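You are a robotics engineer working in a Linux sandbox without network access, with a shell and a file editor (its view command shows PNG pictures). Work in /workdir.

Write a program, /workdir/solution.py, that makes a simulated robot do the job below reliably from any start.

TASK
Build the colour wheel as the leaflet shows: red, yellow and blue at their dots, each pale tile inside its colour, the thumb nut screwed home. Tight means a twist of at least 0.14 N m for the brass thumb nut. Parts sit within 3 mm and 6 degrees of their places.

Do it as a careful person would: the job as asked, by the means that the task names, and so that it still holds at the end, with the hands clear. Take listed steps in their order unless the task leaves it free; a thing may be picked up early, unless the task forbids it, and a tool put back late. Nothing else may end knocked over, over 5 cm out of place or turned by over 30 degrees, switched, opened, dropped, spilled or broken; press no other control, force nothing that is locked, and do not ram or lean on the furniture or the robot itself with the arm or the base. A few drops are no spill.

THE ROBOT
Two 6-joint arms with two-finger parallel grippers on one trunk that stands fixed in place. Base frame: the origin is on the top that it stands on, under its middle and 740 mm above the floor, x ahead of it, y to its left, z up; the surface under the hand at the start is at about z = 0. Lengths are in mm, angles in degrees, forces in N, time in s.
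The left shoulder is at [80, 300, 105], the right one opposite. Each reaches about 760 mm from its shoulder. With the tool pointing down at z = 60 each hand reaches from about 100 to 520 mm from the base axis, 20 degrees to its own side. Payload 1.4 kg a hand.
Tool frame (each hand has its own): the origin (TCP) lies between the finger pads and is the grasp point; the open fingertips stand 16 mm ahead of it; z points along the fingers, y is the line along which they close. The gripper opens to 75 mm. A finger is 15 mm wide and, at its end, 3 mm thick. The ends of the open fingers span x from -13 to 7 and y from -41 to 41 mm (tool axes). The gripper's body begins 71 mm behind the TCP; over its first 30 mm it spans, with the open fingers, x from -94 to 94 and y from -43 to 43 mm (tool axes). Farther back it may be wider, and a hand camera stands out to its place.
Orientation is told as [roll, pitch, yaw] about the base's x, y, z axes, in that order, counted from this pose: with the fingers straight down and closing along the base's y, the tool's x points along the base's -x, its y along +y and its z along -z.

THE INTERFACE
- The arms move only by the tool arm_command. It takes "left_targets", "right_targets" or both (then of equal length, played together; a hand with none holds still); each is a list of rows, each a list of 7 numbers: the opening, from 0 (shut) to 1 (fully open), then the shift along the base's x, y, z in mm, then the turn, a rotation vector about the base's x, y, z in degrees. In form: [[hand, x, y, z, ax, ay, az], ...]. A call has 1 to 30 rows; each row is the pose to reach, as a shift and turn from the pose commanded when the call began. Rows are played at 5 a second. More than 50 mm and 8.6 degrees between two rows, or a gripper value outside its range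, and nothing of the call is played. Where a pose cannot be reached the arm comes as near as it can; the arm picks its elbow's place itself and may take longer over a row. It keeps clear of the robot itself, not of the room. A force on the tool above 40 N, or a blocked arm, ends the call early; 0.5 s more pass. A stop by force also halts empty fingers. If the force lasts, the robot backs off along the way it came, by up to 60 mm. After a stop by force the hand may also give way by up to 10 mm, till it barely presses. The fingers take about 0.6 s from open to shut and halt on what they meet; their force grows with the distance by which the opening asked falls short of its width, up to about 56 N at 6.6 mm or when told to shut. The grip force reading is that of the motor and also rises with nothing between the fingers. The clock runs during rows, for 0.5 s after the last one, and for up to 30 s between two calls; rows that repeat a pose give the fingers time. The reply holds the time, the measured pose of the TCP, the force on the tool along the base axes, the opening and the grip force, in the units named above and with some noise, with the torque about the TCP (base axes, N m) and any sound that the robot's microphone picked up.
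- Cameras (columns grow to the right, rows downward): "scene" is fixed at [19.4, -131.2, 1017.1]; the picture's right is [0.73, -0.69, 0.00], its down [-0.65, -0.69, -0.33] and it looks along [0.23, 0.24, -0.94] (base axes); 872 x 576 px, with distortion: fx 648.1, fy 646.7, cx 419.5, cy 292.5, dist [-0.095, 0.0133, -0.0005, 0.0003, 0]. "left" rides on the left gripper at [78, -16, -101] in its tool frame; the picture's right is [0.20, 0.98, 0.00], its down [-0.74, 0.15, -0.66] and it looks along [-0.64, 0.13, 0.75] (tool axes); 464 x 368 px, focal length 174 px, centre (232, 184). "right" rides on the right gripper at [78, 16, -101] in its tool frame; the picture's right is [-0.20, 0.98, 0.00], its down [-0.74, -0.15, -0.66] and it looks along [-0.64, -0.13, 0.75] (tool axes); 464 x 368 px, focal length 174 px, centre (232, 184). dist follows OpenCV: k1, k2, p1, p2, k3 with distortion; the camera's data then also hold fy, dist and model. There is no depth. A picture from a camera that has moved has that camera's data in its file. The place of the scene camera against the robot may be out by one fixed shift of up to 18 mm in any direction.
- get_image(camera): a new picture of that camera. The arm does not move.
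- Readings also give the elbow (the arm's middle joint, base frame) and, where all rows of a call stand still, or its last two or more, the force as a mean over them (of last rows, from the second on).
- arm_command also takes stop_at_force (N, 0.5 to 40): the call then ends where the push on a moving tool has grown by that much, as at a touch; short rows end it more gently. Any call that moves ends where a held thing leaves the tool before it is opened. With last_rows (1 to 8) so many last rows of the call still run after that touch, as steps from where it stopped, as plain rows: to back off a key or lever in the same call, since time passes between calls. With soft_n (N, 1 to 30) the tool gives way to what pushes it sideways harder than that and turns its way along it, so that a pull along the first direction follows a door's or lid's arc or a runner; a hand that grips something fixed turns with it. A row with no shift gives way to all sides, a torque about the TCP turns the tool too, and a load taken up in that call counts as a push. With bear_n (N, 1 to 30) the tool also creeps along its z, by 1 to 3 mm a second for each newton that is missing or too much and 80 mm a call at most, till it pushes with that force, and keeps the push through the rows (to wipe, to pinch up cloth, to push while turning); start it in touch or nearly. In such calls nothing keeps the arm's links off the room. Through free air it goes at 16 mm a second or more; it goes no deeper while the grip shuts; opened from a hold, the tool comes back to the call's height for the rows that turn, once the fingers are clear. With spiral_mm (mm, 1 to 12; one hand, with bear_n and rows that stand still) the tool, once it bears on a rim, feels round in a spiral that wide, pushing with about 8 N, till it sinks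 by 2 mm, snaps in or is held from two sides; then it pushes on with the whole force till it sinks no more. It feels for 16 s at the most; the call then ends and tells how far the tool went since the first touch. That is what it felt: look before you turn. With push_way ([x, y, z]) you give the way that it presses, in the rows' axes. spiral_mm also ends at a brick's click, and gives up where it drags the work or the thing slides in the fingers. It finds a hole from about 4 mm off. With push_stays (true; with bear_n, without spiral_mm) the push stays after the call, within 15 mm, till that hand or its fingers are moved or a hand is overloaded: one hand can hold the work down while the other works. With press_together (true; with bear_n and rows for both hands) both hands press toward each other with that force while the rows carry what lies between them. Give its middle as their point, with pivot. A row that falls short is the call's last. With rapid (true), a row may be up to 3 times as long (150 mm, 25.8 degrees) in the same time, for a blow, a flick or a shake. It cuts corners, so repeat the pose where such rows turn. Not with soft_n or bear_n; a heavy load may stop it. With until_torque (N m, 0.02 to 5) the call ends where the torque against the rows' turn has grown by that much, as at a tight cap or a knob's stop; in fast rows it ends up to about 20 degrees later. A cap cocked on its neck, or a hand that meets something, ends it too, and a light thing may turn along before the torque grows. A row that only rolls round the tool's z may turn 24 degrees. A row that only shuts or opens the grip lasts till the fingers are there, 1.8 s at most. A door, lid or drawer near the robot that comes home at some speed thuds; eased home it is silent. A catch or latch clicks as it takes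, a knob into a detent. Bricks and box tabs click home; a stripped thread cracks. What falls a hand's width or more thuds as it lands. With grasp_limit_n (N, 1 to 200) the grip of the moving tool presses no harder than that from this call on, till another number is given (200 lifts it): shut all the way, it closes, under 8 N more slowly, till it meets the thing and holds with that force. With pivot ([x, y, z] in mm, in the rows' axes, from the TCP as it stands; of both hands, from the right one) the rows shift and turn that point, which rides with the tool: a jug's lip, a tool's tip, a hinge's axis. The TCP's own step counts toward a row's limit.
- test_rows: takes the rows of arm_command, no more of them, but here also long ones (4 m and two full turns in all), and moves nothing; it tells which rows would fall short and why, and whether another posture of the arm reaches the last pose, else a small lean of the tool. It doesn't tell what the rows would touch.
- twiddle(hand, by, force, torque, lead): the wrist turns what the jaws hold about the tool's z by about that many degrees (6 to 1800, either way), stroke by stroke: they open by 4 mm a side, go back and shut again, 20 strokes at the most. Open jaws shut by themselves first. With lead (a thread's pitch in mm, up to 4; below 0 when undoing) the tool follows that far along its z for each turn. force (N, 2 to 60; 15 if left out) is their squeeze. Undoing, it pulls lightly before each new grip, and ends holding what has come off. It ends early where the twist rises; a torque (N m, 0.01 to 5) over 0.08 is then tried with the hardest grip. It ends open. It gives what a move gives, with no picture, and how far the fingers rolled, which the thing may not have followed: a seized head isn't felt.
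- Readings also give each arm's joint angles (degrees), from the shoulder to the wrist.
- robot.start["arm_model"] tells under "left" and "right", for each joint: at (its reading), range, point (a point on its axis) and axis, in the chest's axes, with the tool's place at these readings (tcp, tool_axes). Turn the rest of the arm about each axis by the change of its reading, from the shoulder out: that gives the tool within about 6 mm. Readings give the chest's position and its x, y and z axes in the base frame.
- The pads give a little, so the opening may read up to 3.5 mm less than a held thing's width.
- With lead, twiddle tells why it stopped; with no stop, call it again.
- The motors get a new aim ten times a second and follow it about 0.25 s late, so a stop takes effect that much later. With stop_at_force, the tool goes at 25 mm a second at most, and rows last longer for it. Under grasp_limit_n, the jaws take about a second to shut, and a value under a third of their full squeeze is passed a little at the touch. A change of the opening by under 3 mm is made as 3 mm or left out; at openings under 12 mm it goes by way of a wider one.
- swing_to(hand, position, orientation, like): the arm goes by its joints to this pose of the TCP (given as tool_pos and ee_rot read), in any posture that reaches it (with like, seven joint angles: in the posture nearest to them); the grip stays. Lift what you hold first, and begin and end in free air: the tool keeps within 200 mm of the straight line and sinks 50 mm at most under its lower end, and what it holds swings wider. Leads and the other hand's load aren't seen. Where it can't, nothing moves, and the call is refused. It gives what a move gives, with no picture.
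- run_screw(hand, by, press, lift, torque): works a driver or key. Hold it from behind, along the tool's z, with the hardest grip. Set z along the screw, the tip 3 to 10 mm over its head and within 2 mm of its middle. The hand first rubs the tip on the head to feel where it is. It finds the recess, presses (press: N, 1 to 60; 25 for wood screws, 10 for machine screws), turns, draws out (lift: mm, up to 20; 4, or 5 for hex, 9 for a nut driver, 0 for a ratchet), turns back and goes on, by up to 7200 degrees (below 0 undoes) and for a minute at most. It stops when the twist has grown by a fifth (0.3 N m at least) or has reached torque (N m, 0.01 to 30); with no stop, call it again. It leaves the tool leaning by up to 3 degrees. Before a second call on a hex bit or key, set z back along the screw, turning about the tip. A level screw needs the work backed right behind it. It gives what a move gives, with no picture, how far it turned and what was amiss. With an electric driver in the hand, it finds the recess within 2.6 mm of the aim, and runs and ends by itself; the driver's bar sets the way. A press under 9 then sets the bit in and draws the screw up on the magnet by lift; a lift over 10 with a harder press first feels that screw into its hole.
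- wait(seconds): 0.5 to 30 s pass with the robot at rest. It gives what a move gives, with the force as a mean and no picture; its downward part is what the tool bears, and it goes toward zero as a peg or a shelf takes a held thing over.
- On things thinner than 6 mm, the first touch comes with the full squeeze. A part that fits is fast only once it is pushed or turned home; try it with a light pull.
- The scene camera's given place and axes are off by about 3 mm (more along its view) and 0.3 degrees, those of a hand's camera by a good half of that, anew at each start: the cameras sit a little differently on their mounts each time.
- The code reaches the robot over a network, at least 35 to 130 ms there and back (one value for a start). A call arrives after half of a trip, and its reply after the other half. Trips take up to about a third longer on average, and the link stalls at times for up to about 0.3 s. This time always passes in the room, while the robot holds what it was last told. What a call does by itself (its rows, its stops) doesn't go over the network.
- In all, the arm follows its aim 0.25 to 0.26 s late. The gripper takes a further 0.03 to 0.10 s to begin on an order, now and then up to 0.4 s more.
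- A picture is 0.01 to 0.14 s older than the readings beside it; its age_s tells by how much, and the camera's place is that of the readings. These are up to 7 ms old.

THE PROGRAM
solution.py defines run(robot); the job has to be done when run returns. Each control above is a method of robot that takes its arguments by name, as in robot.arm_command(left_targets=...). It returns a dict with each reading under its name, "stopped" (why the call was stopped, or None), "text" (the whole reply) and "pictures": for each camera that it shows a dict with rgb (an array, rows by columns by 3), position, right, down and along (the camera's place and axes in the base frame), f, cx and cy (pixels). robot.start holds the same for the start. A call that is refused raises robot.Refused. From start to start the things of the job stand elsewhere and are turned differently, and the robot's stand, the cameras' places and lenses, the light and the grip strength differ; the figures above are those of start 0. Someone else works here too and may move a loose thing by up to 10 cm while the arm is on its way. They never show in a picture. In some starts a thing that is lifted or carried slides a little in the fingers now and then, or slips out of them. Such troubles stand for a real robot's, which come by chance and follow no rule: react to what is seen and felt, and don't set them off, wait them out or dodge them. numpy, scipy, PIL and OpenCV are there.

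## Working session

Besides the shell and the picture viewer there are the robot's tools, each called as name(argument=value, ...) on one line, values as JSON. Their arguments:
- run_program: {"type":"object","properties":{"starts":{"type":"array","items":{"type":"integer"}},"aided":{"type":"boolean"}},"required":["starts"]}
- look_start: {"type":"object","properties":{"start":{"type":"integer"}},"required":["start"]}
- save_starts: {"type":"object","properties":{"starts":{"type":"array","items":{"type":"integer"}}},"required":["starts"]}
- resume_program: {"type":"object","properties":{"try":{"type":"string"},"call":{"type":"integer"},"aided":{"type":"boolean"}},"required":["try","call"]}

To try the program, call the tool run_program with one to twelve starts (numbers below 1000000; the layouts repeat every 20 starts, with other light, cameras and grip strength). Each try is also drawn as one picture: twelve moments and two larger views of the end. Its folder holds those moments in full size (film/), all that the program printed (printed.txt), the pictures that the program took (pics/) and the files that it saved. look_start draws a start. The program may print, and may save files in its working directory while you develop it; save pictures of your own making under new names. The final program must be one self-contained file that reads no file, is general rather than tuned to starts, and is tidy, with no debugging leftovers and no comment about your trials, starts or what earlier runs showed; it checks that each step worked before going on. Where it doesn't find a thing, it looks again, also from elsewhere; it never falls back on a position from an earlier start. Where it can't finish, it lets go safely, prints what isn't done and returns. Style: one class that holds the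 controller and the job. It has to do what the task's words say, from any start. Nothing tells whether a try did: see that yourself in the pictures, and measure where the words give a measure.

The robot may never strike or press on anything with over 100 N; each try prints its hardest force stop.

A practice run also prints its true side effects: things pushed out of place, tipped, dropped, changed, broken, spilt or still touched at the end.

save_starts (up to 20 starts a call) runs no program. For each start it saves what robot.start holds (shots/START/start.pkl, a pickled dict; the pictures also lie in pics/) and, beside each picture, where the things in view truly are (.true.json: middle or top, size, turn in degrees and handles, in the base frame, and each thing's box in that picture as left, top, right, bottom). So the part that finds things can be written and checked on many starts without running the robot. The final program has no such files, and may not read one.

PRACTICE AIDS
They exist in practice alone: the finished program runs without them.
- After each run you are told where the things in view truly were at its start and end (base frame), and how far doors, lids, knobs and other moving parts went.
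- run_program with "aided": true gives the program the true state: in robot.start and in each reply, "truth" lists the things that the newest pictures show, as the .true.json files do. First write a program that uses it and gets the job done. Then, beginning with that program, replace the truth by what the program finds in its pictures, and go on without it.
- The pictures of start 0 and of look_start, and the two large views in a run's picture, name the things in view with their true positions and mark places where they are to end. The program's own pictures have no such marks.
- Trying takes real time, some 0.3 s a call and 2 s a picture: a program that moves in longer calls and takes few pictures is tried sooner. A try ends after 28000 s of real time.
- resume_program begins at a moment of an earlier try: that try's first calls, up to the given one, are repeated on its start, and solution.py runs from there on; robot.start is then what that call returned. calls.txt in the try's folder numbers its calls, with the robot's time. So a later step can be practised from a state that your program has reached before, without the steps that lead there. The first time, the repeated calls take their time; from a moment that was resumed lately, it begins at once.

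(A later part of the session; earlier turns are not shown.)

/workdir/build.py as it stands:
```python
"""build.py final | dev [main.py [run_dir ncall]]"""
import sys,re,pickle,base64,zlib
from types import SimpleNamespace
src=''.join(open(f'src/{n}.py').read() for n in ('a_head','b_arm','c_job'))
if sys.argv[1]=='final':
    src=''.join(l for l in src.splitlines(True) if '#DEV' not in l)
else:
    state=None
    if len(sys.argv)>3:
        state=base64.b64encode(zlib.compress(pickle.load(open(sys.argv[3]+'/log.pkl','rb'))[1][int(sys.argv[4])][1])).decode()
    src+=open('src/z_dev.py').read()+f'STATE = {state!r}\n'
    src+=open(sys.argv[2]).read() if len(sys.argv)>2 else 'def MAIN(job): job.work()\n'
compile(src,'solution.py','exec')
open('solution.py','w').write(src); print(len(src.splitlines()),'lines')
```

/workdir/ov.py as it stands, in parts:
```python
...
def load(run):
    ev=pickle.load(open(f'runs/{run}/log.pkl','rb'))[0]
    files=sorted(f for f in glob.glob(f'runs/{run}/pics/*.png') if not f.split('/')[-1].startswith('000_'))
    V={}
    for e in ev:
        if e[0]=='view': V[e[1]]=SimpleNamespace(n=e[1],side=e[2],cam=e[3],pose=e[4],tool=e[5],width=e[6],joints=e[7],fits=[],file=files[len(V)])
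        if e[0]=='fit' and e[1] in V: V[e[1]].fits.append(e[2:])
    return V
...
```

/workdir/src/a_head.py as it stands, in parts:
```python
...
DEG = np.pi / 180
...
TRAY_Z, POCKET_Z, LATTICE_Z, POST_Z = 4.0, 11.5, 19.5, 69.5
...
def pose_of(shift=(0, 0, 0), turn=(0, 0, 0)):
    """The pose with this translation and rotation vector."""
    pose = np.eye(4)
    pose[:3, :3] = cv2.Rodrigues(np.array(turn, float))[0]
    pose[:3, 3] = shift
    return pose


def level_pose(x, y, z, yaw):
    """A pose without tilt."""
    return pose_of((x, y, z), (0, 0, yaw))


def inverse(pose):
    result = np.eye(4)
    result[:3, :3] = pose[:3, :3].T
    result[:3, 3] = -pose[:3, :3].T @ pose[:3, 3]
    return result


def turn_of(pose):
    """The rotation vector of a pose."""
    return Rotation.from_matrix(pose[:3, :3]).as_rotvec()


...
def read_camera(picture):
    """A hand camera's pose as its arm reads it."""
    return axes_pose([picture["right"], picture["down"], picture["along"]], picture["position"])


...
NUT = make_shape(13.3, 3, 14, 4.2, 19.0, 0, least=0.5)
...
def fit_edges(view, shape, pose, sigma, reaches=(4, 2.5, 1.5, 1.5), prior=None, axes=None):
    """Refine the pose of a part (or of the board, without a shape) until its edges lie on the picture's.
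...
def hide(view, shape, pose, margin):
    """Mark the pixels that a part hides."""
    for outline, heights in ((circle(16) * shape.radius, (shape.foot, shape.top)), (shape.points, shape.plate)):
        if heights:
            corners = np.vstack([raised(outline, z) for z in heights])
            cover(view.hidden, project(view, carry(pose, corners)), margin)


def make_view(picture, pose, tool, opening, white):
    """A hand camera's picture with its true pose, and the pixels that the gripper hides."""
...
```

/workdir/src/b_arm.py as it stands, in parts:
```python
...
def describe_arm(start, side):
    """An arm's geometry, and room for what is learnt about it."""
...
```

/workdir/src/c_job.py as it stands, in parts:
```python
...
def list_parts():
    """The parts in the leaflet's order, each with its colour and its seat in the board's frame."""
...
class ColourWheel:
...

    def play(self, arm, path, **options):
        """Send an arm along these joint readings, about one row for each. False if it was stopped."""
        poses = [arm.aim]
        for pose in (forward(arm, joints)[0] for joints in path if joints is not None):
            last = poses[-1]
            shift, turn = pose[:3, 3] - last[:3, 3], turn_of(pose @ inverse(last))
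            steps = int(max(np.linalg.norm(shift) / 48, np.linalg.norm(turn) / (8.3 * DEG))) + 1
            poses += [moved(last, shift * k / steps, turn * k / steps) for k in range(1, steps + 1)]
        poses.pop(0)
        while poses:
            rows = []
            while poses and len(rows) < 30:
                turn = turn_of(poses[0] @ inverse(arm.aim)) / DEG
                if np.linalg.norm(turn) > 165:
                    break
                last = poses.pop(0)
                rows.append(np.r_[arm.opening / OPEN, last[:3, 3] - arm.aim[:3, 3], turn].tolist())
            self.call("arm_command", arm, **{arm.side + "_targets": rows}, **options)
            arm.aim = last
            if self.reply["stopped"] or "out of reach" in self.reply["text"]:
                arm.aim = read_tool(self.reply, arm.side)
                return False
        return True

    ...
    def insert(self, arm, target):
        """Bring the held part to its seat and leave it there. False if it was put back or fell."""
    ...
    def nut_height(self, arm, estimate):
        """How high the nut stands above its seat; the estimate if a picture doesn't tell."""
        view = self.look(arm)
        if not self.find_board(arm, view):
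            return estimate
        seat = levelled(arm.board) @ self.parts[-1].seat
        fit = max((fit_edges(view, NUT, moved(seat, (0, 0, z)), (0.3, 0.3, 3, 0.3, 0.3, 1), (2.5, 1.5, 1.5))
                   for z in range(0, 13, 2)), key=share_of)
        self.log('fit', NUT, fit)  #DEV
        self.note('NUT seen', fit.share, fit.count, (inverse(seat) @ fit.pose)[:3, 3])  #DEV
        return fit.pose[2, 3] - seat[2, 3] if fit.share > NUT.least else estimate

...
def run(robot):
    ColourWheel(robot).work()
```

```bash
cd /workdir && grep -n "self.play(" src/c_job.py | cut -c1-170; sed -i 's/def play(self, arm, path, \*\*options):/def play(self, arm, path):/; s/\*\*{arm.side + "_targets": rows}, \*\*options)/**{arm.side + "_targets": rows})/' src/c_job.py && python3 build.py final && grep -n "options" solution.py
```

```text
134:        done = self.play(arm, [joints + DITHER * (-1) ** k * min(1, (len(path) - 1 - k) / fade)
187:        self.play(arm, path + path[-1:])
193:        self.play(arm, path + path[-1:])
689:            self.play(arm, [joints_leaning(arm, self.nut_hand(arm, step, height)) for step in yaws])
695:        self.play(arm, path + path[-1:] * 2)
713:        self.play(arm, [joints_pushing(arm, hand, np.array([0, 0, -push])) for push in (8, 6, 4, 2, 0, 0)])
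1346 lines
778:    def set_jaws(self, arm, opening, **options):
781:        self.call("arm_command", arm, **{arm.side + "_targets": [[opening / OPEN, 0, 0, 0, 0, 0, 0]] * 2}, **options)
```

run_program(starts=[110,111,113,114,115,116,118,119,104,107,100,112], aided=false)

```text
start 110: the program ran to its end; ended at 1173 s after 487 calls; force stops 0; side effects: none; picture: runs/017_start110/film.png
truly, at the start (base frame, mm): colour wheel board middle [313.0, 4.0, 34.0], turned -86.0 degrees; large red tile middle [352.0, -242.0, 18.0], turned -87.0 degrees; large orange tile middle [454.0, 331.0, 18.0], turned -102.0 degrees; large yellow tile middle [273.0, 331.0, 18.0], turned 80.0 degrees; large green tile middle [254.0, -233.0, 18.0], turned -101.0 degrees; large blue tile middle [360.0, 327.0, 18.0], turned -76.0 degrees; large purple tile middle [452.0, -252.0, 18.0], turned 91.0 degrees; small pale red tile middle [266.0, 211.0, 18.0], turned -60.0 degrees; small pale orange tile middle [315.0, -334.0, 18.0], turned 0.0 degrees; small pale yellow tile middle [384.0, -338.0, 18.0], turned -175.0 degrees; small pale green tile middle [399.0, 214.0, 18.0], turned -110.0 degrees; small pale blue tile middle [245.0, -328.0, 18.0], turned -25.0 degrees; small pale purple tile middle [334.0, 210.0, 18.0], turned 70.0 degrees; wooden spacer middle [468.0, 210.0, 16.0], turned -90.0 degrees; black pointer middle [295.0, -390.0, 11.0], turned -95.0 degrees; brass thumb nut middle [443.0, -382.0, 11.0], turned 85.0 degrees
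truly, at the end (base frame, mm): colour wheel board middle [314.0, 5.0, 34.0], turned -86.0 degrees; large red tile middle [388.0, 9.0, 25.0], turned -86.0 degrees; large orange tile middle [354.0, -57.0, 25.0], turned -146.0 degrees; large yellow tile middle [281.0, -63.0, 25.0], turned 154.0 degrees; large green tile middle [239.0, 0.0, 25.0], turned 93.0 degrees; large blue tile middle [273.0, 67.0, 25.0], turned 34.0 degrees; large purple tile middle [347.0, 71.0, 25.0], turned -26.0 degrees; small pale red tile middle [351.0, 7.0, 25.0], turned -86.0 degrees; small pale orange tile middle [334.0, -26.0, 25.0], turned -146.0 degrees; small pale yellow tile middle [297.0, -28.0, 25.0], turned 154.0 degrees; small pale green tile middle [276.0, 3.0, 25.0], turned 94.0 degrees; small pale blue tile middle [293.0, 36.0, 25.0], turned 33.0 degrees; small pale purple tile middle [330.0, 38.0, 25.0], turned -26.0 degrees; wooden spacer middle [313.0, 5.0, 31.0], turned -146.0 degrees; black pointer middle [313.0, 5.0, 50.0], turned 34.0 degrees; brass thumb nut middle [314.0, 5.0, 65.0], turned -33.0 degrees
The colour wheel is built and its nut is tight.

start 111: the program ran to its end; ended at 1015 s after 457 calls; force stops 0; side effects: none; picture: runs/017_start111/film.png
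truly, at the start (base frame, mm): colour wheel board middle [351.0, -52.0, 34.0], turned -85.0 degrees; large red tile middle [347.0, -283.0, 18.0], turned -81.0 degrees; large orange tile middle [440.0, 274.0, 18.0], turned -101.0 degrees; large yellow tile middle [260.0, 270.0, 18.0], turned 81.0 degrees; large green tile middle [249.0, -283.0, 18.0], turned -95.0 degrees; large blue tile middle [346.0, 268.0, 18.0], turned -75.0 degrees; large purple tile middle [448.0, -282.0, 18.0], turned 97.0 degrees; small pale red tile middle [255.0, 150.0, 18.0], turned -59.0 degrees; small pale orange tile middle [319.0, -378.0, 18.0], turned 6.0 degrees; small pale yellow tile middle [389.0, -375.0, 18.0], turned -169.0 degrees; small pale green tile middle [388.0, 156.0, 18.0], turned -109.0 degrees; small pale blue tile middle [249.0, -379.0, 18.0], turned -19.0 degrees; small pale purple tile middle [323.0, 150.0, 18.0], turned 71.0 degrees; wooden spacer middle [457.0, 154.0, 16.0], turned -89.0 degrees; black pointer middle [305.0, -435.0, 11.0], turned -89.0 degrees; brass thumb nut middle [452.0, -413.0, 11.0], turned 91.0 degrees
truly, at the end (base frame, mm): colour wheel board middle [352.0, -51.0, 34.0], turned -86.0 degrees; large red tile middle [426.0, -46.0, 25.0], turned -86.0 degrees; large orange tile middle [393.0, -113.0, 25.0], turned -146.0 degrees; large yellow tile middle [320.0, -118.0, 25.0], turned 154.0 degrees; large green tile middle [278.0, -57.0, 25.0], turned 94.0 degrees; large blue tile middle [311.0, 11.0, 25.0], turned 34.0 degrees; large purple tile middle [385.0, 16.0, 25.0], turned -26.0 degrees; small pale red tile middle [389.0, -49.0, 25.0], turned -86.0 degrees; small pale orange tile middle [372.0, -82.0, 25.0], turned -146.0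 degrees; small pale yellow tile middle [336.0, -84.0, 25.0], turned 154.0 degrees; small pale green tile middle [315.0, -53.0, 25.0], turned 94.0 degrees; small pale blue tile middle [331.0, -20.0, 25.0], turned 35.0 degrees; small pale purple tile middle [369.0, -18.0, 25.0], turned -27.0 degrees; wooden spacer middle [352.0, -50.0, 31.0], turned 34.0 degrees; black pointer middle [352.0, -51.0, 50.0], turned -146.0 degrees; brass thumb nut middle [352.0, -51.0, 65.0], turned 155.0 degrees
The colour wheel is built and its nut is tight.

start 113: the program ran to its end; ended at 1030 s after 458 calls; force stops 0; side effects: none; picture: runs/017_start113/film.png
truly, at the start (base frame, mm): colour wheel board middle [343.0, -2.0, 34.0], turned -92.0 degrees; large red tile middle [353.0, -244.0, 18.0], turned -83.0 degrees; large orange tile middle [435.0, 335.0, 18.0], turned -98.0 degrees; large yellow tile middle [255.0, 324.0, 18.0], turned 84.0 degrees; large green tile middle [255.0, -242.0, 18.0], turned -97.0 degrees; large blue tile middle [358.0, 327.0, 18.0], turned -76.0 degrees; large purple tile middle [454.0, -247.0, 18.0], turned 95.0 degrees; small pale red tile middle [256.0, 204.0, 18.0], turned -56.0 degrees; small pale orange tile middle [323.0, -338.0, 18.0], turned 4.0 degrees; small pale yellow tile middle [392.0, -337.0, 18.0], turned -171.0 degrees; small pale green tile middle [388.0, 216.0, 18.0], turned -106.0 degrees; small pale blue tile middle [252.0, -337.0, 18.0], turned -21.0 degrees; small pale purple tile middle [323.0, 207.0, 18.0], turned 74.0 degrees; wooden spacer middle [457.0, 216.0, 16.0], turned -86.0 degrees; black pointer middle [307.0, -395.0, 11.0], turned -91.0 degrees; brass thumb nut middle [454.0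, -377.0, 11.0], turned 89.0 degrees
truly, at the end (base frame, mm): colour wheel board middle [344.0, -2.0, 34.0], turned -92.0 degrees; large red tile middle [418.0, -5.0, 25.0], turned -92.0 degrees; large orange tile middle [379.0, -67.0, 25.0], turned -152.0 degrees; large yellow tile middle [304.0, -65.0, 25.0], turned 148.0 degrees; large green tile middle [269.0, 0.0, 25.0], turned 88.0 degrees; large blue tile middle [309.0, 64.0, 25.0], turned 28.0 degrees; large purple tile middle [383.0, 61.0, 25.0], turned -32.0 degrees; small pale red tile middle [381.0, -2.0, 25.0], turned -92.0 degrees; small pale orange tile middle [361.0, -34.0, 25.0], turned -152.0 degrees; small pale yellow tile middle [324.0, -33.0, 25.0], turned 148.0 degrees; small pale green tile middle [307.0, 0.0, 25.0], turned 88.0 degrees; small pale blue tile middle [327.0, 31.0, 25.0], turned 28.0 degrees; small pale purple tile middle [363.0, 30.0, 25.0], turned -33.0 degrees; wooden spacer middle [343.0, -1.0, 31.0], turned -148.0 degrees; black pointer middle [343.0, -2.0, 50.0], turned -152.0 degrees; brass thumb nut middle [344.0, -2.0, 65.0], turned -34.0 degrees
The colour wheel is built and its nut is tight.

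start 114: the program ran to its end; ended at 998 s after 445 calls; force stops 0; side effects: none; picture: runs/017_start114/film.png
truly, at the start (base frame, mm): colour wheel board middle [294.0, -2.0, 34.0], turned -83.0 degrees; large red tile middle [297.0, -224.0, 18.0], turned -83.0 degrees; large orange tile middle [404.0, 331.0, 18.0], turned -102.0 degrees; large yellow tile middle [223.0, 331.0, 18.0], turned 80.0 degrees; large green tile middle [199.0, -222.0, 18.0], turned -97.0 degrees; large blue tile middle [310.0, 327.0, 18.0], turned -76.0 degrees; large purple tile middle [398.0, -227.0, 18.0], turned 95.0 degrees; small pale red tile middle [216.0, 211.0, 18.0], turned -60.0 degrees; small pale orange tile middle [266.0, -318.0, 18.0], turned 4.0 degrees; small pale yellow tile middle [336.0, -317.0, 18.0], turned -171.0 degrees; small pale green tile middle [349.0, 214.0, 18.0], turned -110.0 degrees; small pale blue tile middle [196.0, -317.0, 18.0], turned -21.0 degrees; small pale purple tile middle [284.0, 210.0, 18.0], turned 70.0 degrees; wooden spacer middle [418.0, 210.0, 16.0], turned -90.0 degrees; black pointer middle [250.0, -375.0, 11.0], turned -91.0 degrees; brass thumb nut middle [397.0, -357.0, 11.0], turned 89.0 degrees
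truly, at the end (base frame, mm): colour wheel board middle [295.0, -2.0, 34.0], turned -83.0 degrees; large red tile middle [369.0, 6.0, 25.0], turned -83.0 degrees; large orange tile middle [340.0, -62.0, 25.0], turned -143.0 degrees; large yellow tile middle [266.0, -71.0, 25.0], turned 157.0 degrees; large green tile middle [221.0, -12.0, 25.0], turned 97.0 degrees; large blue tile middle [250.0, 57.0, 25.0], turned 37.0 degrees; large purple tile middle [324.0, 66.0, 25.0], turned -23.0 degrees; small pale red tile middle [332.0, 3.0, 25.0], turned -83.0 degrees; small pale orange tile middle [317.0, -32.0, 25.0], turned -143.0 degrees; small pale yellow tile middle [280.0, -36.0, 25.0], turned 157.0 degrees; small pale green tile middle [259.0, -7.0, 25.0], turned 97.0 degrees; small pale blue tile middle [273.0, 27.0, 25.0], turned 36.0 degrees; small pale purple tile middle [309.0, 32.0, 25.0], turned -23.0 degrees; wooden spacer middle [295.0, -2.0, 31.0], turned 67.0 degrees; black pointer middle [295.0, -3.0, 50.0], turned -143.0 degrees; brass thumb nut middle [295.0, -2.0, 65.0], turned 126.0 degrees
The colour wheel is built and its nut is tight.

start 115: the program ran to its end; ended at 1195 s after 525 calls; force stops 0; side effects: none; picture: runs/017_start115/film.png
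truly, at the start (base frame, mm): colour wheel board middle [374.0, 45.0, 34.0], turned 179.0 degrees; large red tile middle [349.0, -184.0, 18.0], turned -79.0 degrees; large orange tile middle [425.0, 371.0, 18.0], turned -101.0 degrees; large yellow tile middle [245.0, 370.0, 18.0], turned 81.0 degrees; large green tile middle [251.0, -189.0, 18.0], turned -93.0 degrees; large blue tile middle [331.0, 367.0, 18.0], turned -75.0 degrees; large purple tile middle [449.0, -179.0, 18.0], turned 99.0 degrees; small pale red tile middle [239.0, 250.0, 18.0], turned -59.0 degrees; small pale orange tile middle [325.0, -280.0, 18.0], turned 8.0 degrees; small pale yellow tile middle [394.0, -274.0, 18.0], turned -167.0 degrees; small pale green tile middle [372.0, 254.0, 18.0], turned -109.0 degrees; small pale blue tile middle [254.0, -284.0, 18.0], turned -17.0 degrees; small pale purple tile middle [307.0, 249.0, 18.0], turned 71.0 degrees; wooden spacer middle [441.0, 251.0, 16.0], turned -89.0 degrees; black pointer middle [313.0, -338.0, 11.0], turned -87.0 degrees; brass thumb nut middle [459.0, -309.0, 11.0], turned 93.0 degrees
truly, at the end (base frame, mm): colour wheel board middle [376.0, 45.0, 34.0], turned 180.0 degrees; large red tile middle [376.0, -30.0, 25.0], turned 179.0 degrees; large orange tile middle [311.0, 8.0, 25.0], turned 120.0 degrees; large yellow tile middle [312.0, 82.0, 25.0], turned 60.0 degrees; large green tile middle [377.0, 119.0, 25.0], turned 0.0 degrees; large blue tile middle [441.0, 82.0, 25.0], turned -60.0 degrees; large purple tile middle [441.0, 7.0, 25.0], turned -121.0 degrees; small pale red tile middle [376.0, 8.0, 25.0], turned 178.0 degrees; small pale orange tile middle [344.0, 26.0, 25.0], turned 119.0 degrees;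 small pale yellow tile middle [345.0, 63.0, 25.0], turned 60.0 degrees; small pale green tile middle [376.0, 82.0, 25.0], turned 0.0 degrees; small pale blue tile middle [409.0, 63.0, 25.0], turned -60.0 degrees; small pale purple tile middle [408.0, 26.0, 25.0], turned -121.0 degrees; wooden spacer middle [376.0, 45.0, 31.0], turned -120.0 degrees; black pointer middle [376.0, 44.0, 50.0], turned -60.0 degrees; brass thumb nut middle [376.0, 45.0, 65.0], turned -56.0 degrees
The colour wheel is built and its nut is tight.

start 116: the program ran to its end; ended at 1136 s after 530 calls; force stops 0; side effects: none; picture: runs/017_start116/film.png
truly, at the start (base frame, mm): colour wheel board middle [298.0, 50.0, 34.0], turned -176.0 degrees; large red tile middle [353.0, -179.0, 18.0], turned -117.0 degrees; large orange tile middle [435.0, 385.0, 18.0], turned -104.0 degrees; large yellow tile middle [255.0, 390.0, 18.0], turned 78.0 degrees; large green tile middle [244.0, -173.0, 18.0], turned -98.0 degrees; large blue tile middle [341.0, 384.0, 18.0], turned -78.0 degrees; large purple tile middle [443.0, -182.0, 18.0], turned 94.0 degrees; small pale red tile middle [245.0, 271.0, 18.0], turned -62.0 degrees; small pale orange tile middle [309.0, -271.0, 18.0], turned 3.0 degrees; small pale yellow tile middle [379.0, -271.0, 18.0], turned -172.0 degrees; small pale green tile middle [378.0, 270.0, 18.0], turned -112.0 degrees; small pale blue tile middle [239.0, -269.0, 18.0], turned -22.0 degrees; small pale purple tile middle [313.0, 267.0, 18.0], turned 68.0 degrees; wooden spacer middle [447.0, 264.0, 16.0], turned -92.0 degrees; black pointer middle [292.0, -327.0, 11.0], turned -92.0 degrees; brass thumb nut middle [440.0, -312.0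, 11.0], turned 88.0 degrees
truly, at the end (base frame, mm): colour wheel board middle [300.0, 48.0, 34.0], turned -175.0 degrees; large red tile middle [306.0, -26.0, 25.0], turned -175.0 degrees; large orange tile middle [239.0, 6.0, 25.0], turned 125.0 degrees; large yellow tile middle [233.0, 80.0, 25.0], turned 64.0 degrees; large green tile middle [294.0, 122.0, 25.0], turned 5.0 degrees; large blue tile middle [361.0, 92.0, 25.0], turned -55.0 degrees; large purple tile middle [368.0, 17.0, 25.0], turned -115.0 degrees; small pale red tile middle [304.0, 11.0, 25.0], turned -175.0 degrees; small pale orange tile middle [270.0, 27.0, 25.0], turned 125.0 degrees; small pale yellow tile middle [266.0, 64.0, 25.0], turned 65.0 degrees; small pale green tile middle [297.0, 85.0, 25.0], turned 5.0 degrees; small pale blue tile middle [331.0, 70.0, 25.0], turned -55.0 degrees; small pale purple tile middle [334.0, 33.0, 25.0], turned -115.0 degrees; wooden spacer middle [300.0, 49.0, 31.0], turned 33.0 degrees; black pointer middle [301.0, 48.0, 50.0], turned -56.0 degrees; brass thumb nut middle [300.0, 48.0, 65.0], turned 123.0 degrees
The colour wheel is built and its nut is tight.

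start 118: the program ran to its end; ended at 998 s after 453 calls; force stops 0; side effects: none; picture: runs/017_start118/film.png
truly, at the start (base frame, mm): colour wheel board middle [309.0, 3.0, 34.0], turned 87.0 degrees; large red tile middle [345.0, -245.0, 18.0], turned -76.0 degrees; large orange tile middle [426.0, 326.0, 18.0], turned -101.0 degrees; large yellow tile middle [246.0, 323.0, 18.0], turned 81.0 degrees; large green tile middle [247.0, -253.0, 18.0], turned -90.0 degrees; large blue tile middle [332.0, 321.0, 18.0], turned -75.0 degrees; large purple tile middle [445.0, -236.0, 18.0], turned 102.0 degrees; small pale red tile middle [241.0, 203.0, 18.0], turned -59.0 degrees; small pale orange tile middle [325.0, -342.0, 18.0], turned 11.0 degrees; small pale yellow tile middle [394.0, -333.0, 18.0], turned -164.0 degrees; small pale green tile middle [374.0, 209.0, 18.0], turned -109.0 degrees; small pale blue tile middle [255.0, -348.0, 18.0], turned -14.0 degrees; small pale purple tile middle [309.0, 203.0, 18.0], turned 71.0 degrees; wooden spacer middle [443.0, 206.0, 16.0], turned -89.0 degrees; black pointer middle [315.0, -400.0, 11.0], turned -84.0 degrees; brass thumb nut middle [460.0, -366.0, 11.0], turned 96.0 degrees
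truly, at the end (base frame, mm): colour wheel board middle [309.0, 3.0, 34.0], turned 87.0 degrees; large red tile middle [235.0, 6.0, 25.0], turned 87.0 degrees; large orange tile middle [275.0, 69.0, 25.0], turned 27.0 degrees; large yellow tile middle [350.0, 66.0, 25.0], turned -32.0 degrees; large green tile middle [384.0, 0.0, 25.0], turned -93.0 degrees; large blue tile middle [343.0, -63.0, 25.0], turned -153.0 degrees; large purple tile middle [269.0, -59.0, 25.0], turned 147.0 degrees; small pale red tile middle [272.0, 5.0, 25.0], turned 87.0 degrees; small pale orange tile middle [293.0, 36.0, 25.0], turned 28.0 degrees; small pale yellow tile middle [329.0, 34.0, 25.0], turned -33.0 degrees; small pale green tile middle [346.0, 2.0, 25.0], turned -93.0 degrees; small pale blue tile middle [326.0, -29.0, 25.0], turned -153.0 degrees; small pale purple tile middle [289.0, -28.0, 25.0], turned 147.0 degrees; wooden spacer middle [309.0, 4.0, 31.0], turned 57.0 degrees; black pointer middle [309.0, 4.0, 50.0], turned 27.0 degrees; brass thumb nut middle [309.0, 3.0, 65.0], turned -28.0 degrees
The colour wheel is built and its nut is tight.

start 119: the program ran to its end; ended at 1010 s after 453 calls; force stops 0; side effects: none; picture: runs/017_start119/film.png
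truly, at the start (base frame, mm): colour wheel board middle [305.0, 2.0, 34.0], turned -82.0 degrees; large red tile middle [365.0, -220.0, 18.0], turned -82.0 degrees; large orange tile middle [439.0, 328.0, 18.0], turned -103.0 degrees; large yellow tile middle [258.0, 332.0, 18.0], turned 79.0 degrees; large green tile middle [267.0, -220.0, 18.0], turned -96.0 degrees; large blue tile middle [345.0, 326.0, 18.0], turned -77.0 degrees; large purple tile middle [465.0, -222.0, 18.0], turned 96.0 degrees; small pale red tile middle [249.0, 212.0, 18.0], turned -61.0 degrees; small pale orange tile middle [335.0, -315.0, 18.0], turned 5.0 degrees; small pale yellow tile middle [405.0, -313.0, 18.0], turned -170.0 degrees; small pale green tile middle [382.0, 212.0, 18.0], turned -111.0 degrees; small pale blue tile middle [265.0, -315.0, 18.0], turned -20.0 degrees; small pale purple tile middle [316.0, 209.0, 18.0], turned 69.0 degrees; wooden spacer middle [450.0, 207.0, 16.0], turned -91.0 degrees; black pointer middle [320.0, -372.0, 11.0], turned -90.0 degrees; brass thumb nut middle [467.0, -352.0, 11.0], turned 90.0 degrees
truly, at the end (base frame, mm): colour wheel board middle [305.0, 2.0, 34.0], turned -82.0 degrees; large red tile middle [378.0, 12.0, 25.0], turned -82.0 degrees; large orange tile middle [350.0, -57.0, 25.0], turned -142.0 degrees; large yellow tile middle [277.0, -67.0, 25.0], turned 158.0 degrees; large green tile middle [231.0, -9.0, 25.0], turned 98.0 degrees; large blue tile middle [259.0, 60.0, 25.0], turned 37.0 degrees; large purple tile middle [333.0, 71.0, 25.0], turned -22.0 degrees; small pale red tile middle [341.0, 7.0, 25.0], turned -83.0 degrees; small pale orange tile middle [327.0, -28.0, 25.0], turned -143.0 degrees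; small pale yellow tile middle [291.0, -33.0, 25.0], turned 157.0 degrees; small pale green tile middle [268.0, -4.0, 25.0], turned 98.0 degrees; small pale blue tile middle [282.0, 30.0, 25.0], turned 38.0 degrees; small pale purple tile middle [319.0, 36.0, 25.0], turned -22.0 degrees; wooden spacer middle [304.0, 2.0, 31.0], turned -142.0 degrees; black pointer middle [304.0, 1.0, 50.0], turned -142.0 degrees; brass thumb nut middle [305.0, 2.0, 65.0], turned 127.0 degrees
The colour wheel is built and its nut is tight.

start 104: the program ran to its end; ended at 1302 s after 592 calls; force stops 0; side effects: none; picture: runs/017_start104/film.png
truly, at the start (base frame, mm): colour wheel board middle [349.0, 107.0, 34.0], turned -97.0 degrees; large red tile middle [350.0, -142.0, 18.0], turned -84.0 degrees; large orange tile middle [454.0, 431.0, 18.0], turned -102.0 degrees; large yellow tile middle [273.0, 431.0, 18.0], turned 80.0 degrees; large green tile middle [252.0, -138.0, 18.0], turned -98.0 degrees; large blue tile middle [360.0, 409.0, 18.0], turned 117.0 degrees; large purple tile middle [451.0, -147.0, 18.0], turned 94.0 degrees; small pale red tile middle [266.0, 311.0, 18.0], turned -60.0 degrees; small pale orange tile middle [317.0, -236.0, 18.0], turned 3.0 degrees; small pale yellow tile middle [387.0, -236.0, 18.0], turned -172.0 degrees; small pale green tile middle [399.0, 314.0, 18.0], turned -110.0 degrees; small pale blue tile middle [247.0, -233.0, 18.0], turned -22.0 degrees; small pale purple tile middle [334.0, 310.0, 18.0], turned 70.0 degrees; wooden spacer middle [468.0, 310.0, 16.0], turned -90.0 degrees; black pointer middle [300.0, -292.0, 11.0], turned -92.0 degrees; brass thumb nut middle [448.0, -277.0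, 11.0], turned 88.0 degrees
truly, at the end (base frame, mm): colour wheel board middle [349.0, 107.0, 34.0], turned -97.0 degrees; large red tile middle [422.0, 99.0, 25.0], turned -97.0 degrees; large orange tile middle [377.0, 39.0, 25.0], turned -157.0 degrees; large yellow tile middle [304.0, 47.0, 25.0], turned 144.0 degrees; large green tile middle [274.0, 116.0, 25.0], turned 83.0 degrees; large blue tile middle [319.0, 176.0, 25.0], turned 23.0 degrees; large purple tile middle [393.0, 167.0, 25.0], turned -37.0 degrees; small pale red tile middle [385.0, 103.0, 25.0], turned -97.0 degrees; small pale orange tile middle [363.0, 73.0, 25.0], turned -157.0 degrees; small pale yellow tile middle [326.0, 78.0, 25.0], turned 143.0 degrees; small pale green tile middle [312.0, 111.0, 25.0], turned 83.0 degrees; small pale blue tile middle [333.0, 141.0, 25.0], turned 23.0 degrees; small pale purple tile middle [371.0, 137.0, 25.0], turned -37.0 degrees; wooden spacer middle [348.0, 107.0, 31.0], turned -128.0 degrees; black pointer middle [349.0, 108.0, 50.0], turned -156.0 degrees; brass thumb nut middle [349.0, 107.0, 65.0], turned 170.0 degrees
The colour wheel is built and its nut is tight.

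start 107: the program ran to its end; ended at 1317 s after 617 calls; force stops 0; side effects: none; picture: runs/017_start107/film.png
truly, at the start (base frame, mm): colour wheel board middle [331.0, -102.0, 34.0], turned -97.0 degrees; large red tile middle [353.0, -332.0, 18.0], turned -84.0 degrees; large orange tile middle [446.0, 226.0, 18.0], turned -104.0 degrees; large green tile middle [255.0, -328.0, 18.0], turned -98.0 degrees; large blue tile middle [354.0, 214.0, 18.0], turned -129.0 degrees; large purple tile middle [454.0, -337.0, 18.0], turned 94.0 degrees; small pale red tile middle [254.0, 114.0, 18.0], turned -62.0 degrees; small pale orange tile middle [320.0, -426.0, 18.0], turned 3.0 degrees; small pale yellow tile middle [390.0, -426.0, 18.0], turned -172.0 degrees; small pale green tile middle [387.0, 112.0, 18.0], turned -112.0 degrees; small pale blue tile middle [250.0, -423.0, 18.0], turned -22.0 degrees; small pale purple tile middle [321.0, 110.0, 18.0], turned 68.0 degrees; wooden spacer middle [455.0, 105.0, 16.0], turned -92.0 degrees; black pointer middle [303.0, -482.0, 11.0], turned -92.0 degrees; brass thumb nut middle [450.0, -467.0, 11.0], turned 88.0 degrees; tile and pointer tray middle [351.0, -392.0, 7.0], turned -92.0 degrees
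truly, at the end (base frame, mm): colour wheel board middle [332.0, -102.0, 34.0], turned -98.0 degrees; large red tile middle [406.0, -112.0, 25.0], turned -97.0 degrees; large orange tile middle [360.0, -172.0, 25.0], turned -158.0 degrees; large yellow tile middle [286.0, -161.0, 25.0], turned 142.0 degrees; large green tile middle [257.0, -93.0, 25.0], turned 82.0 degrees; large blue tile middle [304.0, -33.0, 25.0], turned 22.0 degrees; large purple tile middle [377.0, -43.0, 25.0], turned -38.0 degrees; small pale red tile middle [368.0, -108.0, 25.0], turned -98.0 degrees; small pale orange tile middle [345.0, -137.0, 25.0], turned -158.0 degrees; small pale yellow tile middle [309.0, -132.0, 25.0], turned 143.0 degrees; small pale green tile middle [295.0, -98.0, 25.0], turned 83.0 degrees; small pale blue tile middle [317.0, -68.0, 25.0], turned 22.0 degrees; small pale purple tile middle [354.0, -73.0, 25.0], turned -38.0 degrees; wooden spacer middle [331.0, -102.0, 31.0], turned -8.0 degrees; black pointer middle [331.0, -102.0, 50.0], turned -158.0 degrees; brass thumb nut middle [332.0, -102.0, 65.0], turned 140.0 degrees
Not done: the thumb nut isn't tight

start 100: the program ran to its end; ended at 1308 s after 568 calls; force stops 0; side effects: none; picture: runs/017_start100/film.png
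truly, at the start (base frame, mm): colour wheel board middle [374.0, 117.0, 34.0], turned -89.0 degrees; large red tile middle [356.0, -140.0, 18.0], turned -86.0 degrees; large orange tile middle [454.0, 431.0, 18.0], turned -102.0 degrees; large yellow tile middle [273.0, 431.0, 18.0], turned 80.0 degrees; large green tile middle [258.0, -132.0, 18.0], turned -100.0 degrees; large blue tile middle [360.0, 427.0, 18.0], turned -76.0 degrees; large purple tile middle [456.0, -149.0, 18.0], turned 92.0 degrees; small pale red tile middle [266.0, 311.0, 18.0], turned -60.0 degrees; small pale orange tile middle [319.0, -233.0, 18.0], turned 1.0 degrees; small pale yellow tile middle [389.0, -236.0, 18.0], turned -174.0 degrees; small pale green tile middle [399.0, 314.0, 18.0], turned -110.0 degrees; small pale blue tile middle [249.0, -227.0, 18.0], turned -24.0 degrees; small pale purple tile middle [334.0, 310.0, 18.0], turned 70.0 degrees; wooden spacer middle [468.0, 310.0, 16.0], turned -90.0 degrees; black pointer middle [300.0, -288.0, 11.0], turned -94.0 degrees; brass thumb nut middle [448.0, -279.0, 11.0], turned 86.0 degrees
truly, at the end (base frame, mm): colour wheel board middle [374.0, 118.0, 34.0], turned -89.0 degrees; large red tile middle [448.0, 119.0, 25.0], turned -89.0 degrees; large orange tile middle [412.0, 53.0, 25.0], turned -150.0 degrees; large yellow tile middle [338.0, 52.0, 25.0], turned 151.0 degrees; large green tile middle [299.0, 116.0, 25.0], turned 91.0 degrees; large blue tile middle [336.0, 181.0, 25.0], turned 31.0 degrees; large purple tile middle [410.0, 183.0, 25.0], turned -29.0 degrees; small pale red tile middle [410.0, 118.0, 25.0], turned -89.0 degrees; small pale orange tile middle [393.0, 86.0, 25.0], turned -150.0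 degrees; small pale yellow tile middle [356.0, 85.0, 25.0], turned 150.0 degrees; small pale green tile middle [337.0, 117.0, 25.0], turned 91.0 degrees; small pale blue tile middle [354.0, 149.0, 25.0], turned 31.0 degrees; small pale purple tile middle [392.0, 150.0, 25.0], turned -29.0 degrees; wooden spacer middle [373.0, 117.0, 31.0], turned 30.0 degrees; black pointer middle [373.0, 117.0, 50.0], turned 30.0 degrees; brass thumb nut middle [374.0, 118.0, 65.0], turned 177.0 degrees
The colour wheel is built and its nut is tight.

start 112: the program ran to its end; ended at 1332 s after 634 calls; force stops 0; side effects: none; picture: runs/017_start112/film.png
truly, at the start (base frame, mm): colour wheel board middle [362.0, 59.0, 34.0], turned -84.0 degrees; large red tile middle [375.0, -194.0, 18.0], turned -5.0 degrees; large orange tile middle [447.0, 378.0, 18.0], turned -102.0 degrees; large yellow tile middle [267.0, 379.0, 18.0], turned 80.0 degrees; large green tile middle [265.0, -160.0, 18.0], turned -96.0 degrees; large blue tile middle [357.0, 387.0, 18.0], turned -118.0 degrees; large purple tile middle [464.0, -163.0, 18.0], turned 96.0 degrees; small pale red tile middle [260.0, 259.0, 18.0], turned -60.0 degrees; small pale orange tile middle [333.0, -256.0, 18.0], turned 5.0 degrees; small pale yellow tile middle [403.0, -254.0, 18.0], turned -170.0 degrees; small pale green tile middle [393.0, 262.0, 18.0], turned -110.0 degrees; small pale blue tile middle [263.0, -255.0, 18.0], turned -20.0 degrees; small pale purple tile middle [328.0, 257.0, 18.0], turned 70.0 degrees; wooden spacer middle [462.0, 257.0, 16.0], turned -90.0 degrees; black pointer middle [318.0, -313.0, 11.0], turned -90.0 degrees; brass thumb nut middle [465.0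, -293.0, 11.0], turned 90.0 degrees
truly, at the end (base frame, mm): colour wheel board middle [363.0, 59.0, 34.0], turned -84.0 degrees; large red tile middle [437.0, 67.0, 25.0], turned -83.0 degrees; large orange tile middle [407.0, 0.0, 25.0], turned -144.0 degrees; large yellow tile middle [333.0, -9.0, 25.0], turned 157.0 degrees; large green tile middle [289.0, 50.0, 25.0], turned 96.0 degrees; large blue tile middle [319.0, 119.0, 25.0], turned 36.0 degrees; large purple tile middle [393.0, 128.0, 25.0], turned -24.0 degrees; small pale red tile middle [400.0, 64.0, 25.0], turned -84.0 degrees; small pale orange tile middle [385.0, 29.0, 25.0], turned -144.0 degrees; small pale yellow tile middle [348.0, 25.0, 25.0], turned 157.0 degrees; small pale green tile middle [326.0, 56.0, 25.0], turned 97.0 degrees; small pale blue tile middle [341.0, 89.0, 25.0], turned 36.0 degrees; small pale purple tile middle [378.0, 93.0, 25.0], turned -24.0 degrees; wooden spacer middle [363.0, 60.0, 31.0], turned -114.0 degrees; black pointer middle [363.0, 59.0, 50.0], turned 36.0 degrees; brass thumb nut middle [363.0, 59.0, 65.0], turned -174.0 degrees
The colour wheel is built and its nut is tight.
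```

```bash
cd /workdir && tail -45 runs/017_start107/calls.txt | cut -c1-200 | tr '\n' ';'; ls runs/017_start107 ; ls runs/017_start107/pics | tail -8; cat runs/017_start107/pics/$(ls runs/017_start107/pics | grep json | tail -1) | head -c 900
python3 - <<'EOF'
import cv2,glob,numpy as np
f=sorted(glob.glob('/workdir/runs/017_start107/pics/*.png'))[-4:]
print(f)
ims=[cv2.resize(cv2.imread(x)[70:240,120:350],None,fx=3,fy=3,interpolation=cv2.INTER_CUBIC) for x in f]
cv2.imwrite('/workdir/tmp/a.png',np.vstack([np.hstack(ims[:2]),np.hstack(ims[2:])]))
EOF
```

```text
573 1254.9 s arm_command;574 1256.1 s arm_command;575 1257.2 s arm_command;576 1258.4 s arm_command;577 1259.6 s arm_command;578 1260.7 s arm_command;579 1261.9 s arm_command;580 1263.1 s arm_command;581 1264.3 s arm_command;582 1265.5 s arm_command;583 1266.6 s arm_command;584 1267.8 s arm_command;585 1269.0 s arm_command;586 1270.1 s arm_command;587 1271.3 s arm_command;588 1272.5 s arm_command;589 1273.7 s arm_command;590 1274.8 s arm_command;591 1276.0 s arm_command;592 1277.2 s arm_command;593 1278.4 s arm_command;594 1280.2 s arm_command;595 1281.7 s arm_command;596 1287.0 s arm_command;597 1288.3 s arm_command;598 1291.1 s arm_command;599 1291.2 s get_image;600 1292.5 s arm_command;601 1293.7 s arm_command;602 1294.9 s arm_command;603 1296.1 s arm_command;604 1297.2 s arm_command;605 1298.4 s arm_command;606 1299.6 s arm_command;607 1300.7 s arm_command;608 1301.9 s arm_command;609 1303.1 s arm_command;610 1304.2 s arm_command;611 1305.4 s arm_command;612 1306.6 s arm_command;613 1308.4 s arm_command;614 1309.5 s arm_command;615 1310.9 s arm_command;616 1311.0 s get_image;617 1317.4 s arm_command;calls.txt
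film
film.png
pics
printed.txt
solution.py
582_right.json
582_right.png
590_right.json
590_right.png
655_right.json
655_right.png
673_right.json
673_right.png
{"position": [307.4, -176.1, 205.1], "right": [-0.9413, 0.3373, -0.0139], "down": [0.2533, 0.7331, 0.631], "along": [0.223, 0.5905, -0.7756], "f": 173.7, "cx": 232.0, "cy": 184.0, "age_s": 0.029}['/workdir/runs/017_start107/pics/582_right.png', '/workdir/runs/017_start107/pics/590_right.png', '/workdir/runs/017_start107/pics/655_right.png', '/workdir/runs/017_start107/pics/673_right.png']
```

View /workdir/tmp/a.png

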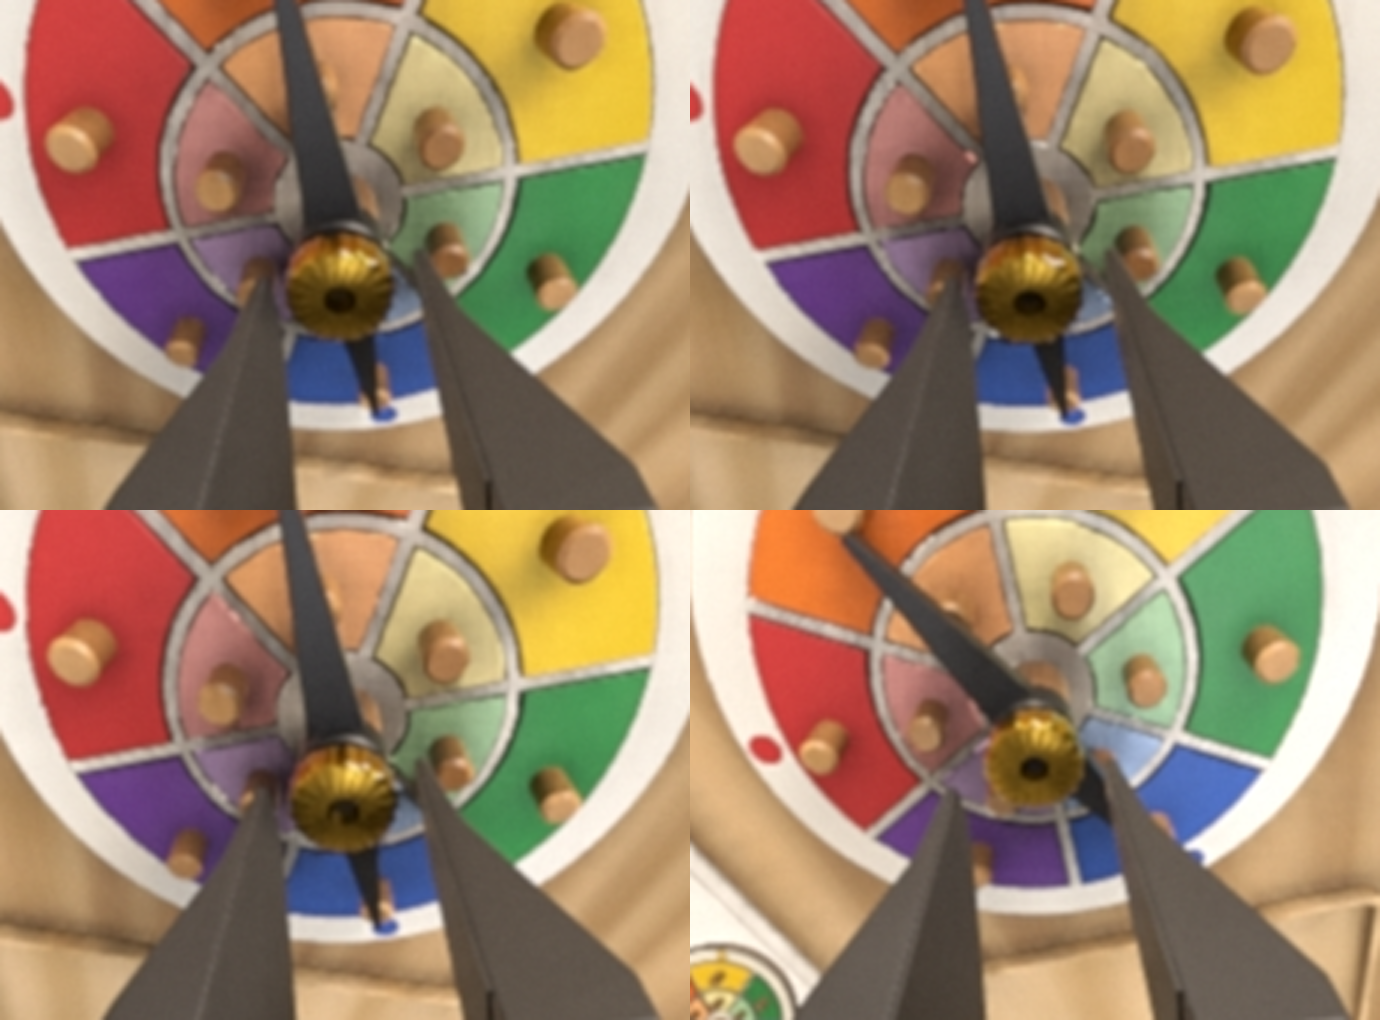

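```bash
cd /workdir && cat > tmp/nh.py <<'EOF'
import json,glob,sys,cv2,numpy as np
sys.path.insert(0,'.')
exec(''.join(l for l in ''.join(open(f'src/{n}.py').read() for n in ('a_head','b_arm','c_job')).splitlines(True) if '#DEV' not in l))
np.set_printoptions(precision=2,suppress=True,linewidth=190)
import pickle
st=pickle.load(open('shots/7/start.pkl','rb'))
parts=list_parts()
def one(f,bx,by,byaw,opening=38):
    side='left' if 'left' in f else 'right'
    mount=describe_arm(st,side).mount
    pic=json.load(open(f[:-4]+'.json')); pic['rgb']=cv2.imread(f)[...,::-1].copy()
    cam=read_camera(pic); tool=cam@inverse(mount)
    view=make_view(pic,cam,tool,opening,np.ones(3))
    best=None
    for dx in(-10,0,10):
      for dy in(-10,0,10):
        pose=level_pose(bx+dx,by+dy,LATTICE_Z,(byaw+90)*DEG)
        v=SimpleNamespace(**{**vars(view),'hidden':view.hidden.copy()})
        for p in parts: hide(v,p.shape,pose@p.seat@pose_of((0,0,4)),1)
        fit=fit_edges(v,None,pose,(10,10,12,3,3,10),(9,6,4,2.5,1.5,1.5))
        if best is None or fit.share>best.share: best=fit
    seat=best.pose@parts[-1].seat
    fits=[fit_edges(view,NUT,seat@pose_of((0,0,z)),(0.3,0.3,3,0.3,0.3,1),(2.5,1.5,1.5)) for z in range(-2,13,2)]
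    print(f[-14:],'board %.2f'%best.share,best.pose[:3,3],turn_of(best.pose)/DEG,' '.join('%.1f(%.2f)'%((inverse(seat)@x.pose)[2,3],x.share) for x in fits))
for f in sorted(glob.glob('runs/017_start107/pics/*.png'))[-5:]: one(f,332,-102,-98)
EOF
python3 tmp/nh.py
```

```text
/574_right.png board 0.97 [ 333.17 -106.41   22.45] [-0.6  -0.17 -7.12] 2.8(0.57) 3.2(0.77) 3.3(0.76) 3.3(0.77) 3.4(0.77) 3.4(0.77) 11.9(0.28) 12.0(0.28)
/582_right.png board 0.96 [ 333.41 -106.79   22.3 ] [-0.55 -0.16 -7.15] 2.7(0.71) 2.7(0.79) 2.8(0.76) 2.9(0.80) 2.9(0.80) 3.1(0.82) 10.8(0.28) 13.8(0.34)
/590_right.png board 0.97 [ 333.45 -106.88   22.32] [-0.68  0.11 -7.03] 2.1(0.70) 2.3(0.68) 2.3(0.70) 2.4(0.68) 2.5(0.72) 8.2(0.31) 11.7(0.34) 12.5(0.36)
/655_right.png board 0.95 [ 332.85 -107.01   22.51] [-0.45 -0.41 -7.42] 0.1(0.39) 1.5(0.72) 1.5(0.69) 1.7(0.72) 3.6(0.28) 8.7(0.27) 10.0(0.23) 12.7(0.32)
/673_right.png board 0.99 [ 332.54 -105.62   22.64] [-1.19  0.06 -7.15] -0.8(0.65) -0.6(0.69) -0.6(0.68) -0.1(0.68) 7.5(0.33) 7.6(0.35) 11.2(0.64) 11.3(0.67)
```

```bash
cd /workdir && python3 - <<'EOF'
p='src/c_job.py'; s=open(p).read()
a='''"""How high the nut stands above its seat; the estimate if a picture doesn't tell."""'''
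assert a in s
s=s.replace(a,'''"""How high the nut stands above its seat, sought near an estimate; that itself if a picture doesn't tell."""''')
a="for z in range(0, 13, 2)), key=share_of)"
assert a in s
s=s.replace(a,"for z in (estimate - 2, estimate, estimate + 2)), key=share_of)")
open(p,'w').write(s)
EOF
python3 build.py final; awk 'length>120{print FNR": "length}' solution.py
for f in runs/015_start6[0-5]/notes.txt runs/015_start7*/notes.txt; do grep "NUT seen" $f | sed 's/.*NUT seen \([0-9.]*\) .* \(-\?[0-9.]*\)\]/\2(\1)/' | tr '\n' ' '; echo; done
```

```text
1346 lines
8.81(0.82) 8.25(0.86) 7.45(0.79) 7.08(0.84) 6.29(0.88) 5.69(0.82) 4.55(0.92) 4.06(0.86) 3.24(0.80) 2.72(0.79) 1.97(0.84) 1.10(0.72) 0.16(0.79) 
7.27(0.85) 6.89(0.82) 6.47(0.78) 5.26(0.78) 4.88(0.83) 3.74(0.78) 3.31(0.86) 3.00(0.84) 2.33(0.86) 1.69(0.91) 1.15(0.86) 0.08(0.83) 0.18(0.79) 
8.69(0.87) 8.08(0.94) 7.57(0.86) 6.66(0.92) 6.08(0.91) 5.64(0.89) 5.01(0.86) 4.17(0.88) 3.26(0.86) 2.53(0.95) 2.11(0.87) 0.91(0.75) 0.66(0.84) 
7.90(0.92) 7.51(0.89) 7.27(0.93) 7.25(0.95) 7.04(0.83) 6.86(0.93) 6.62(0.88) 6.13(0.88) 6.17(0.91) 5.81(0.80) 5.39(0.90) 5.31(0.93) 5.01(0.91) 4.96(0.84) 4.57(0.85) 4.42(0.85) 4.20(0.95) 4.04(0.92) 3.68(0.87) 3.60(0.89) 3.03(0.80) 3.19(0.91) 2.89(0.81) 2.82(0.83) 2.62(0.90) 2.08(0.89) 2.08(0.82) 1.84(0.89) 1.23(0.88) 1.37(0.89) 0.61(0.85) 0.55(0.86) 0.40(0.83) 0.43(0.84) 
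9.12(0.87) 7.80(0.91) 7.18(0.86) 6.51(0.87) 5.53(0.92) 5.30(0.86) 4.50(0.92) 3.61(0.88) 3.50(0.85) 2.21(0.92) 1.76(0.87) 1.30(0.82) 0.55(0.79) 
8.11(0.97) 8.00(0.88) 6.97(0.93) 6.60(0.89) 6.04(0.84) 5.21(0.86) 4.48(0.89) 3.98(0.87) 3.32(0.86) 2.76(0.86) 1.68(0.95) 1.18(0.95) 0.61(0.82) 
8.75(0.85) 8.29(0.84) 7.40(0.86) 6.52(0.79) 5.88(0.85) 5.08(0.84) 4.17(0.86) 3.56(0.92) 2.74(0.83) 2.18(0.85) 1.66(0.79) 0.75(0.84) 0.68(0.81) 
8.19(0.88) 7.56(0.88) 6.77(0.86) 6.31(0.86) 5.65(0.86) 4.94(0.86) 4.14(0.86) 3.54(0.84) 2.99(0.89) 1.96(0.89) 1.52(0.91) 0.73(0.83) 0.32(0.80) 
```

```bash
cd /workdir && python3 - <<'EOF'
import cv2,glob,numpy as np
for run,a,b in(('017_start104',-52,-12),('017_start112',-80,-12)):
    f=sorted(x for x in glob.glob(f'/workdir/runs/{run}/pics/*.png') if '/000_' not in x)
    print(run,len(f))
    ims=[]
    for x in f[a:b]:
        im=cv2.imread(x)[70:240,132:332].copy(); cv2.putText(im,x.split('/')[-1][:5],(3,14),0,.5,(0,0,255),1); ims.append(im)
    ims+=[ims[0]*0]*(-len(ims)%10)
    cv2.imwrite(f'/workdir/tmp/{run[-3:]}.png',np.vstack([np.hstack(ims[k:k+10]) for k in range(0,len(ims),10)]))
EOF
```

```text
017_start104 146
017_start112 141
```

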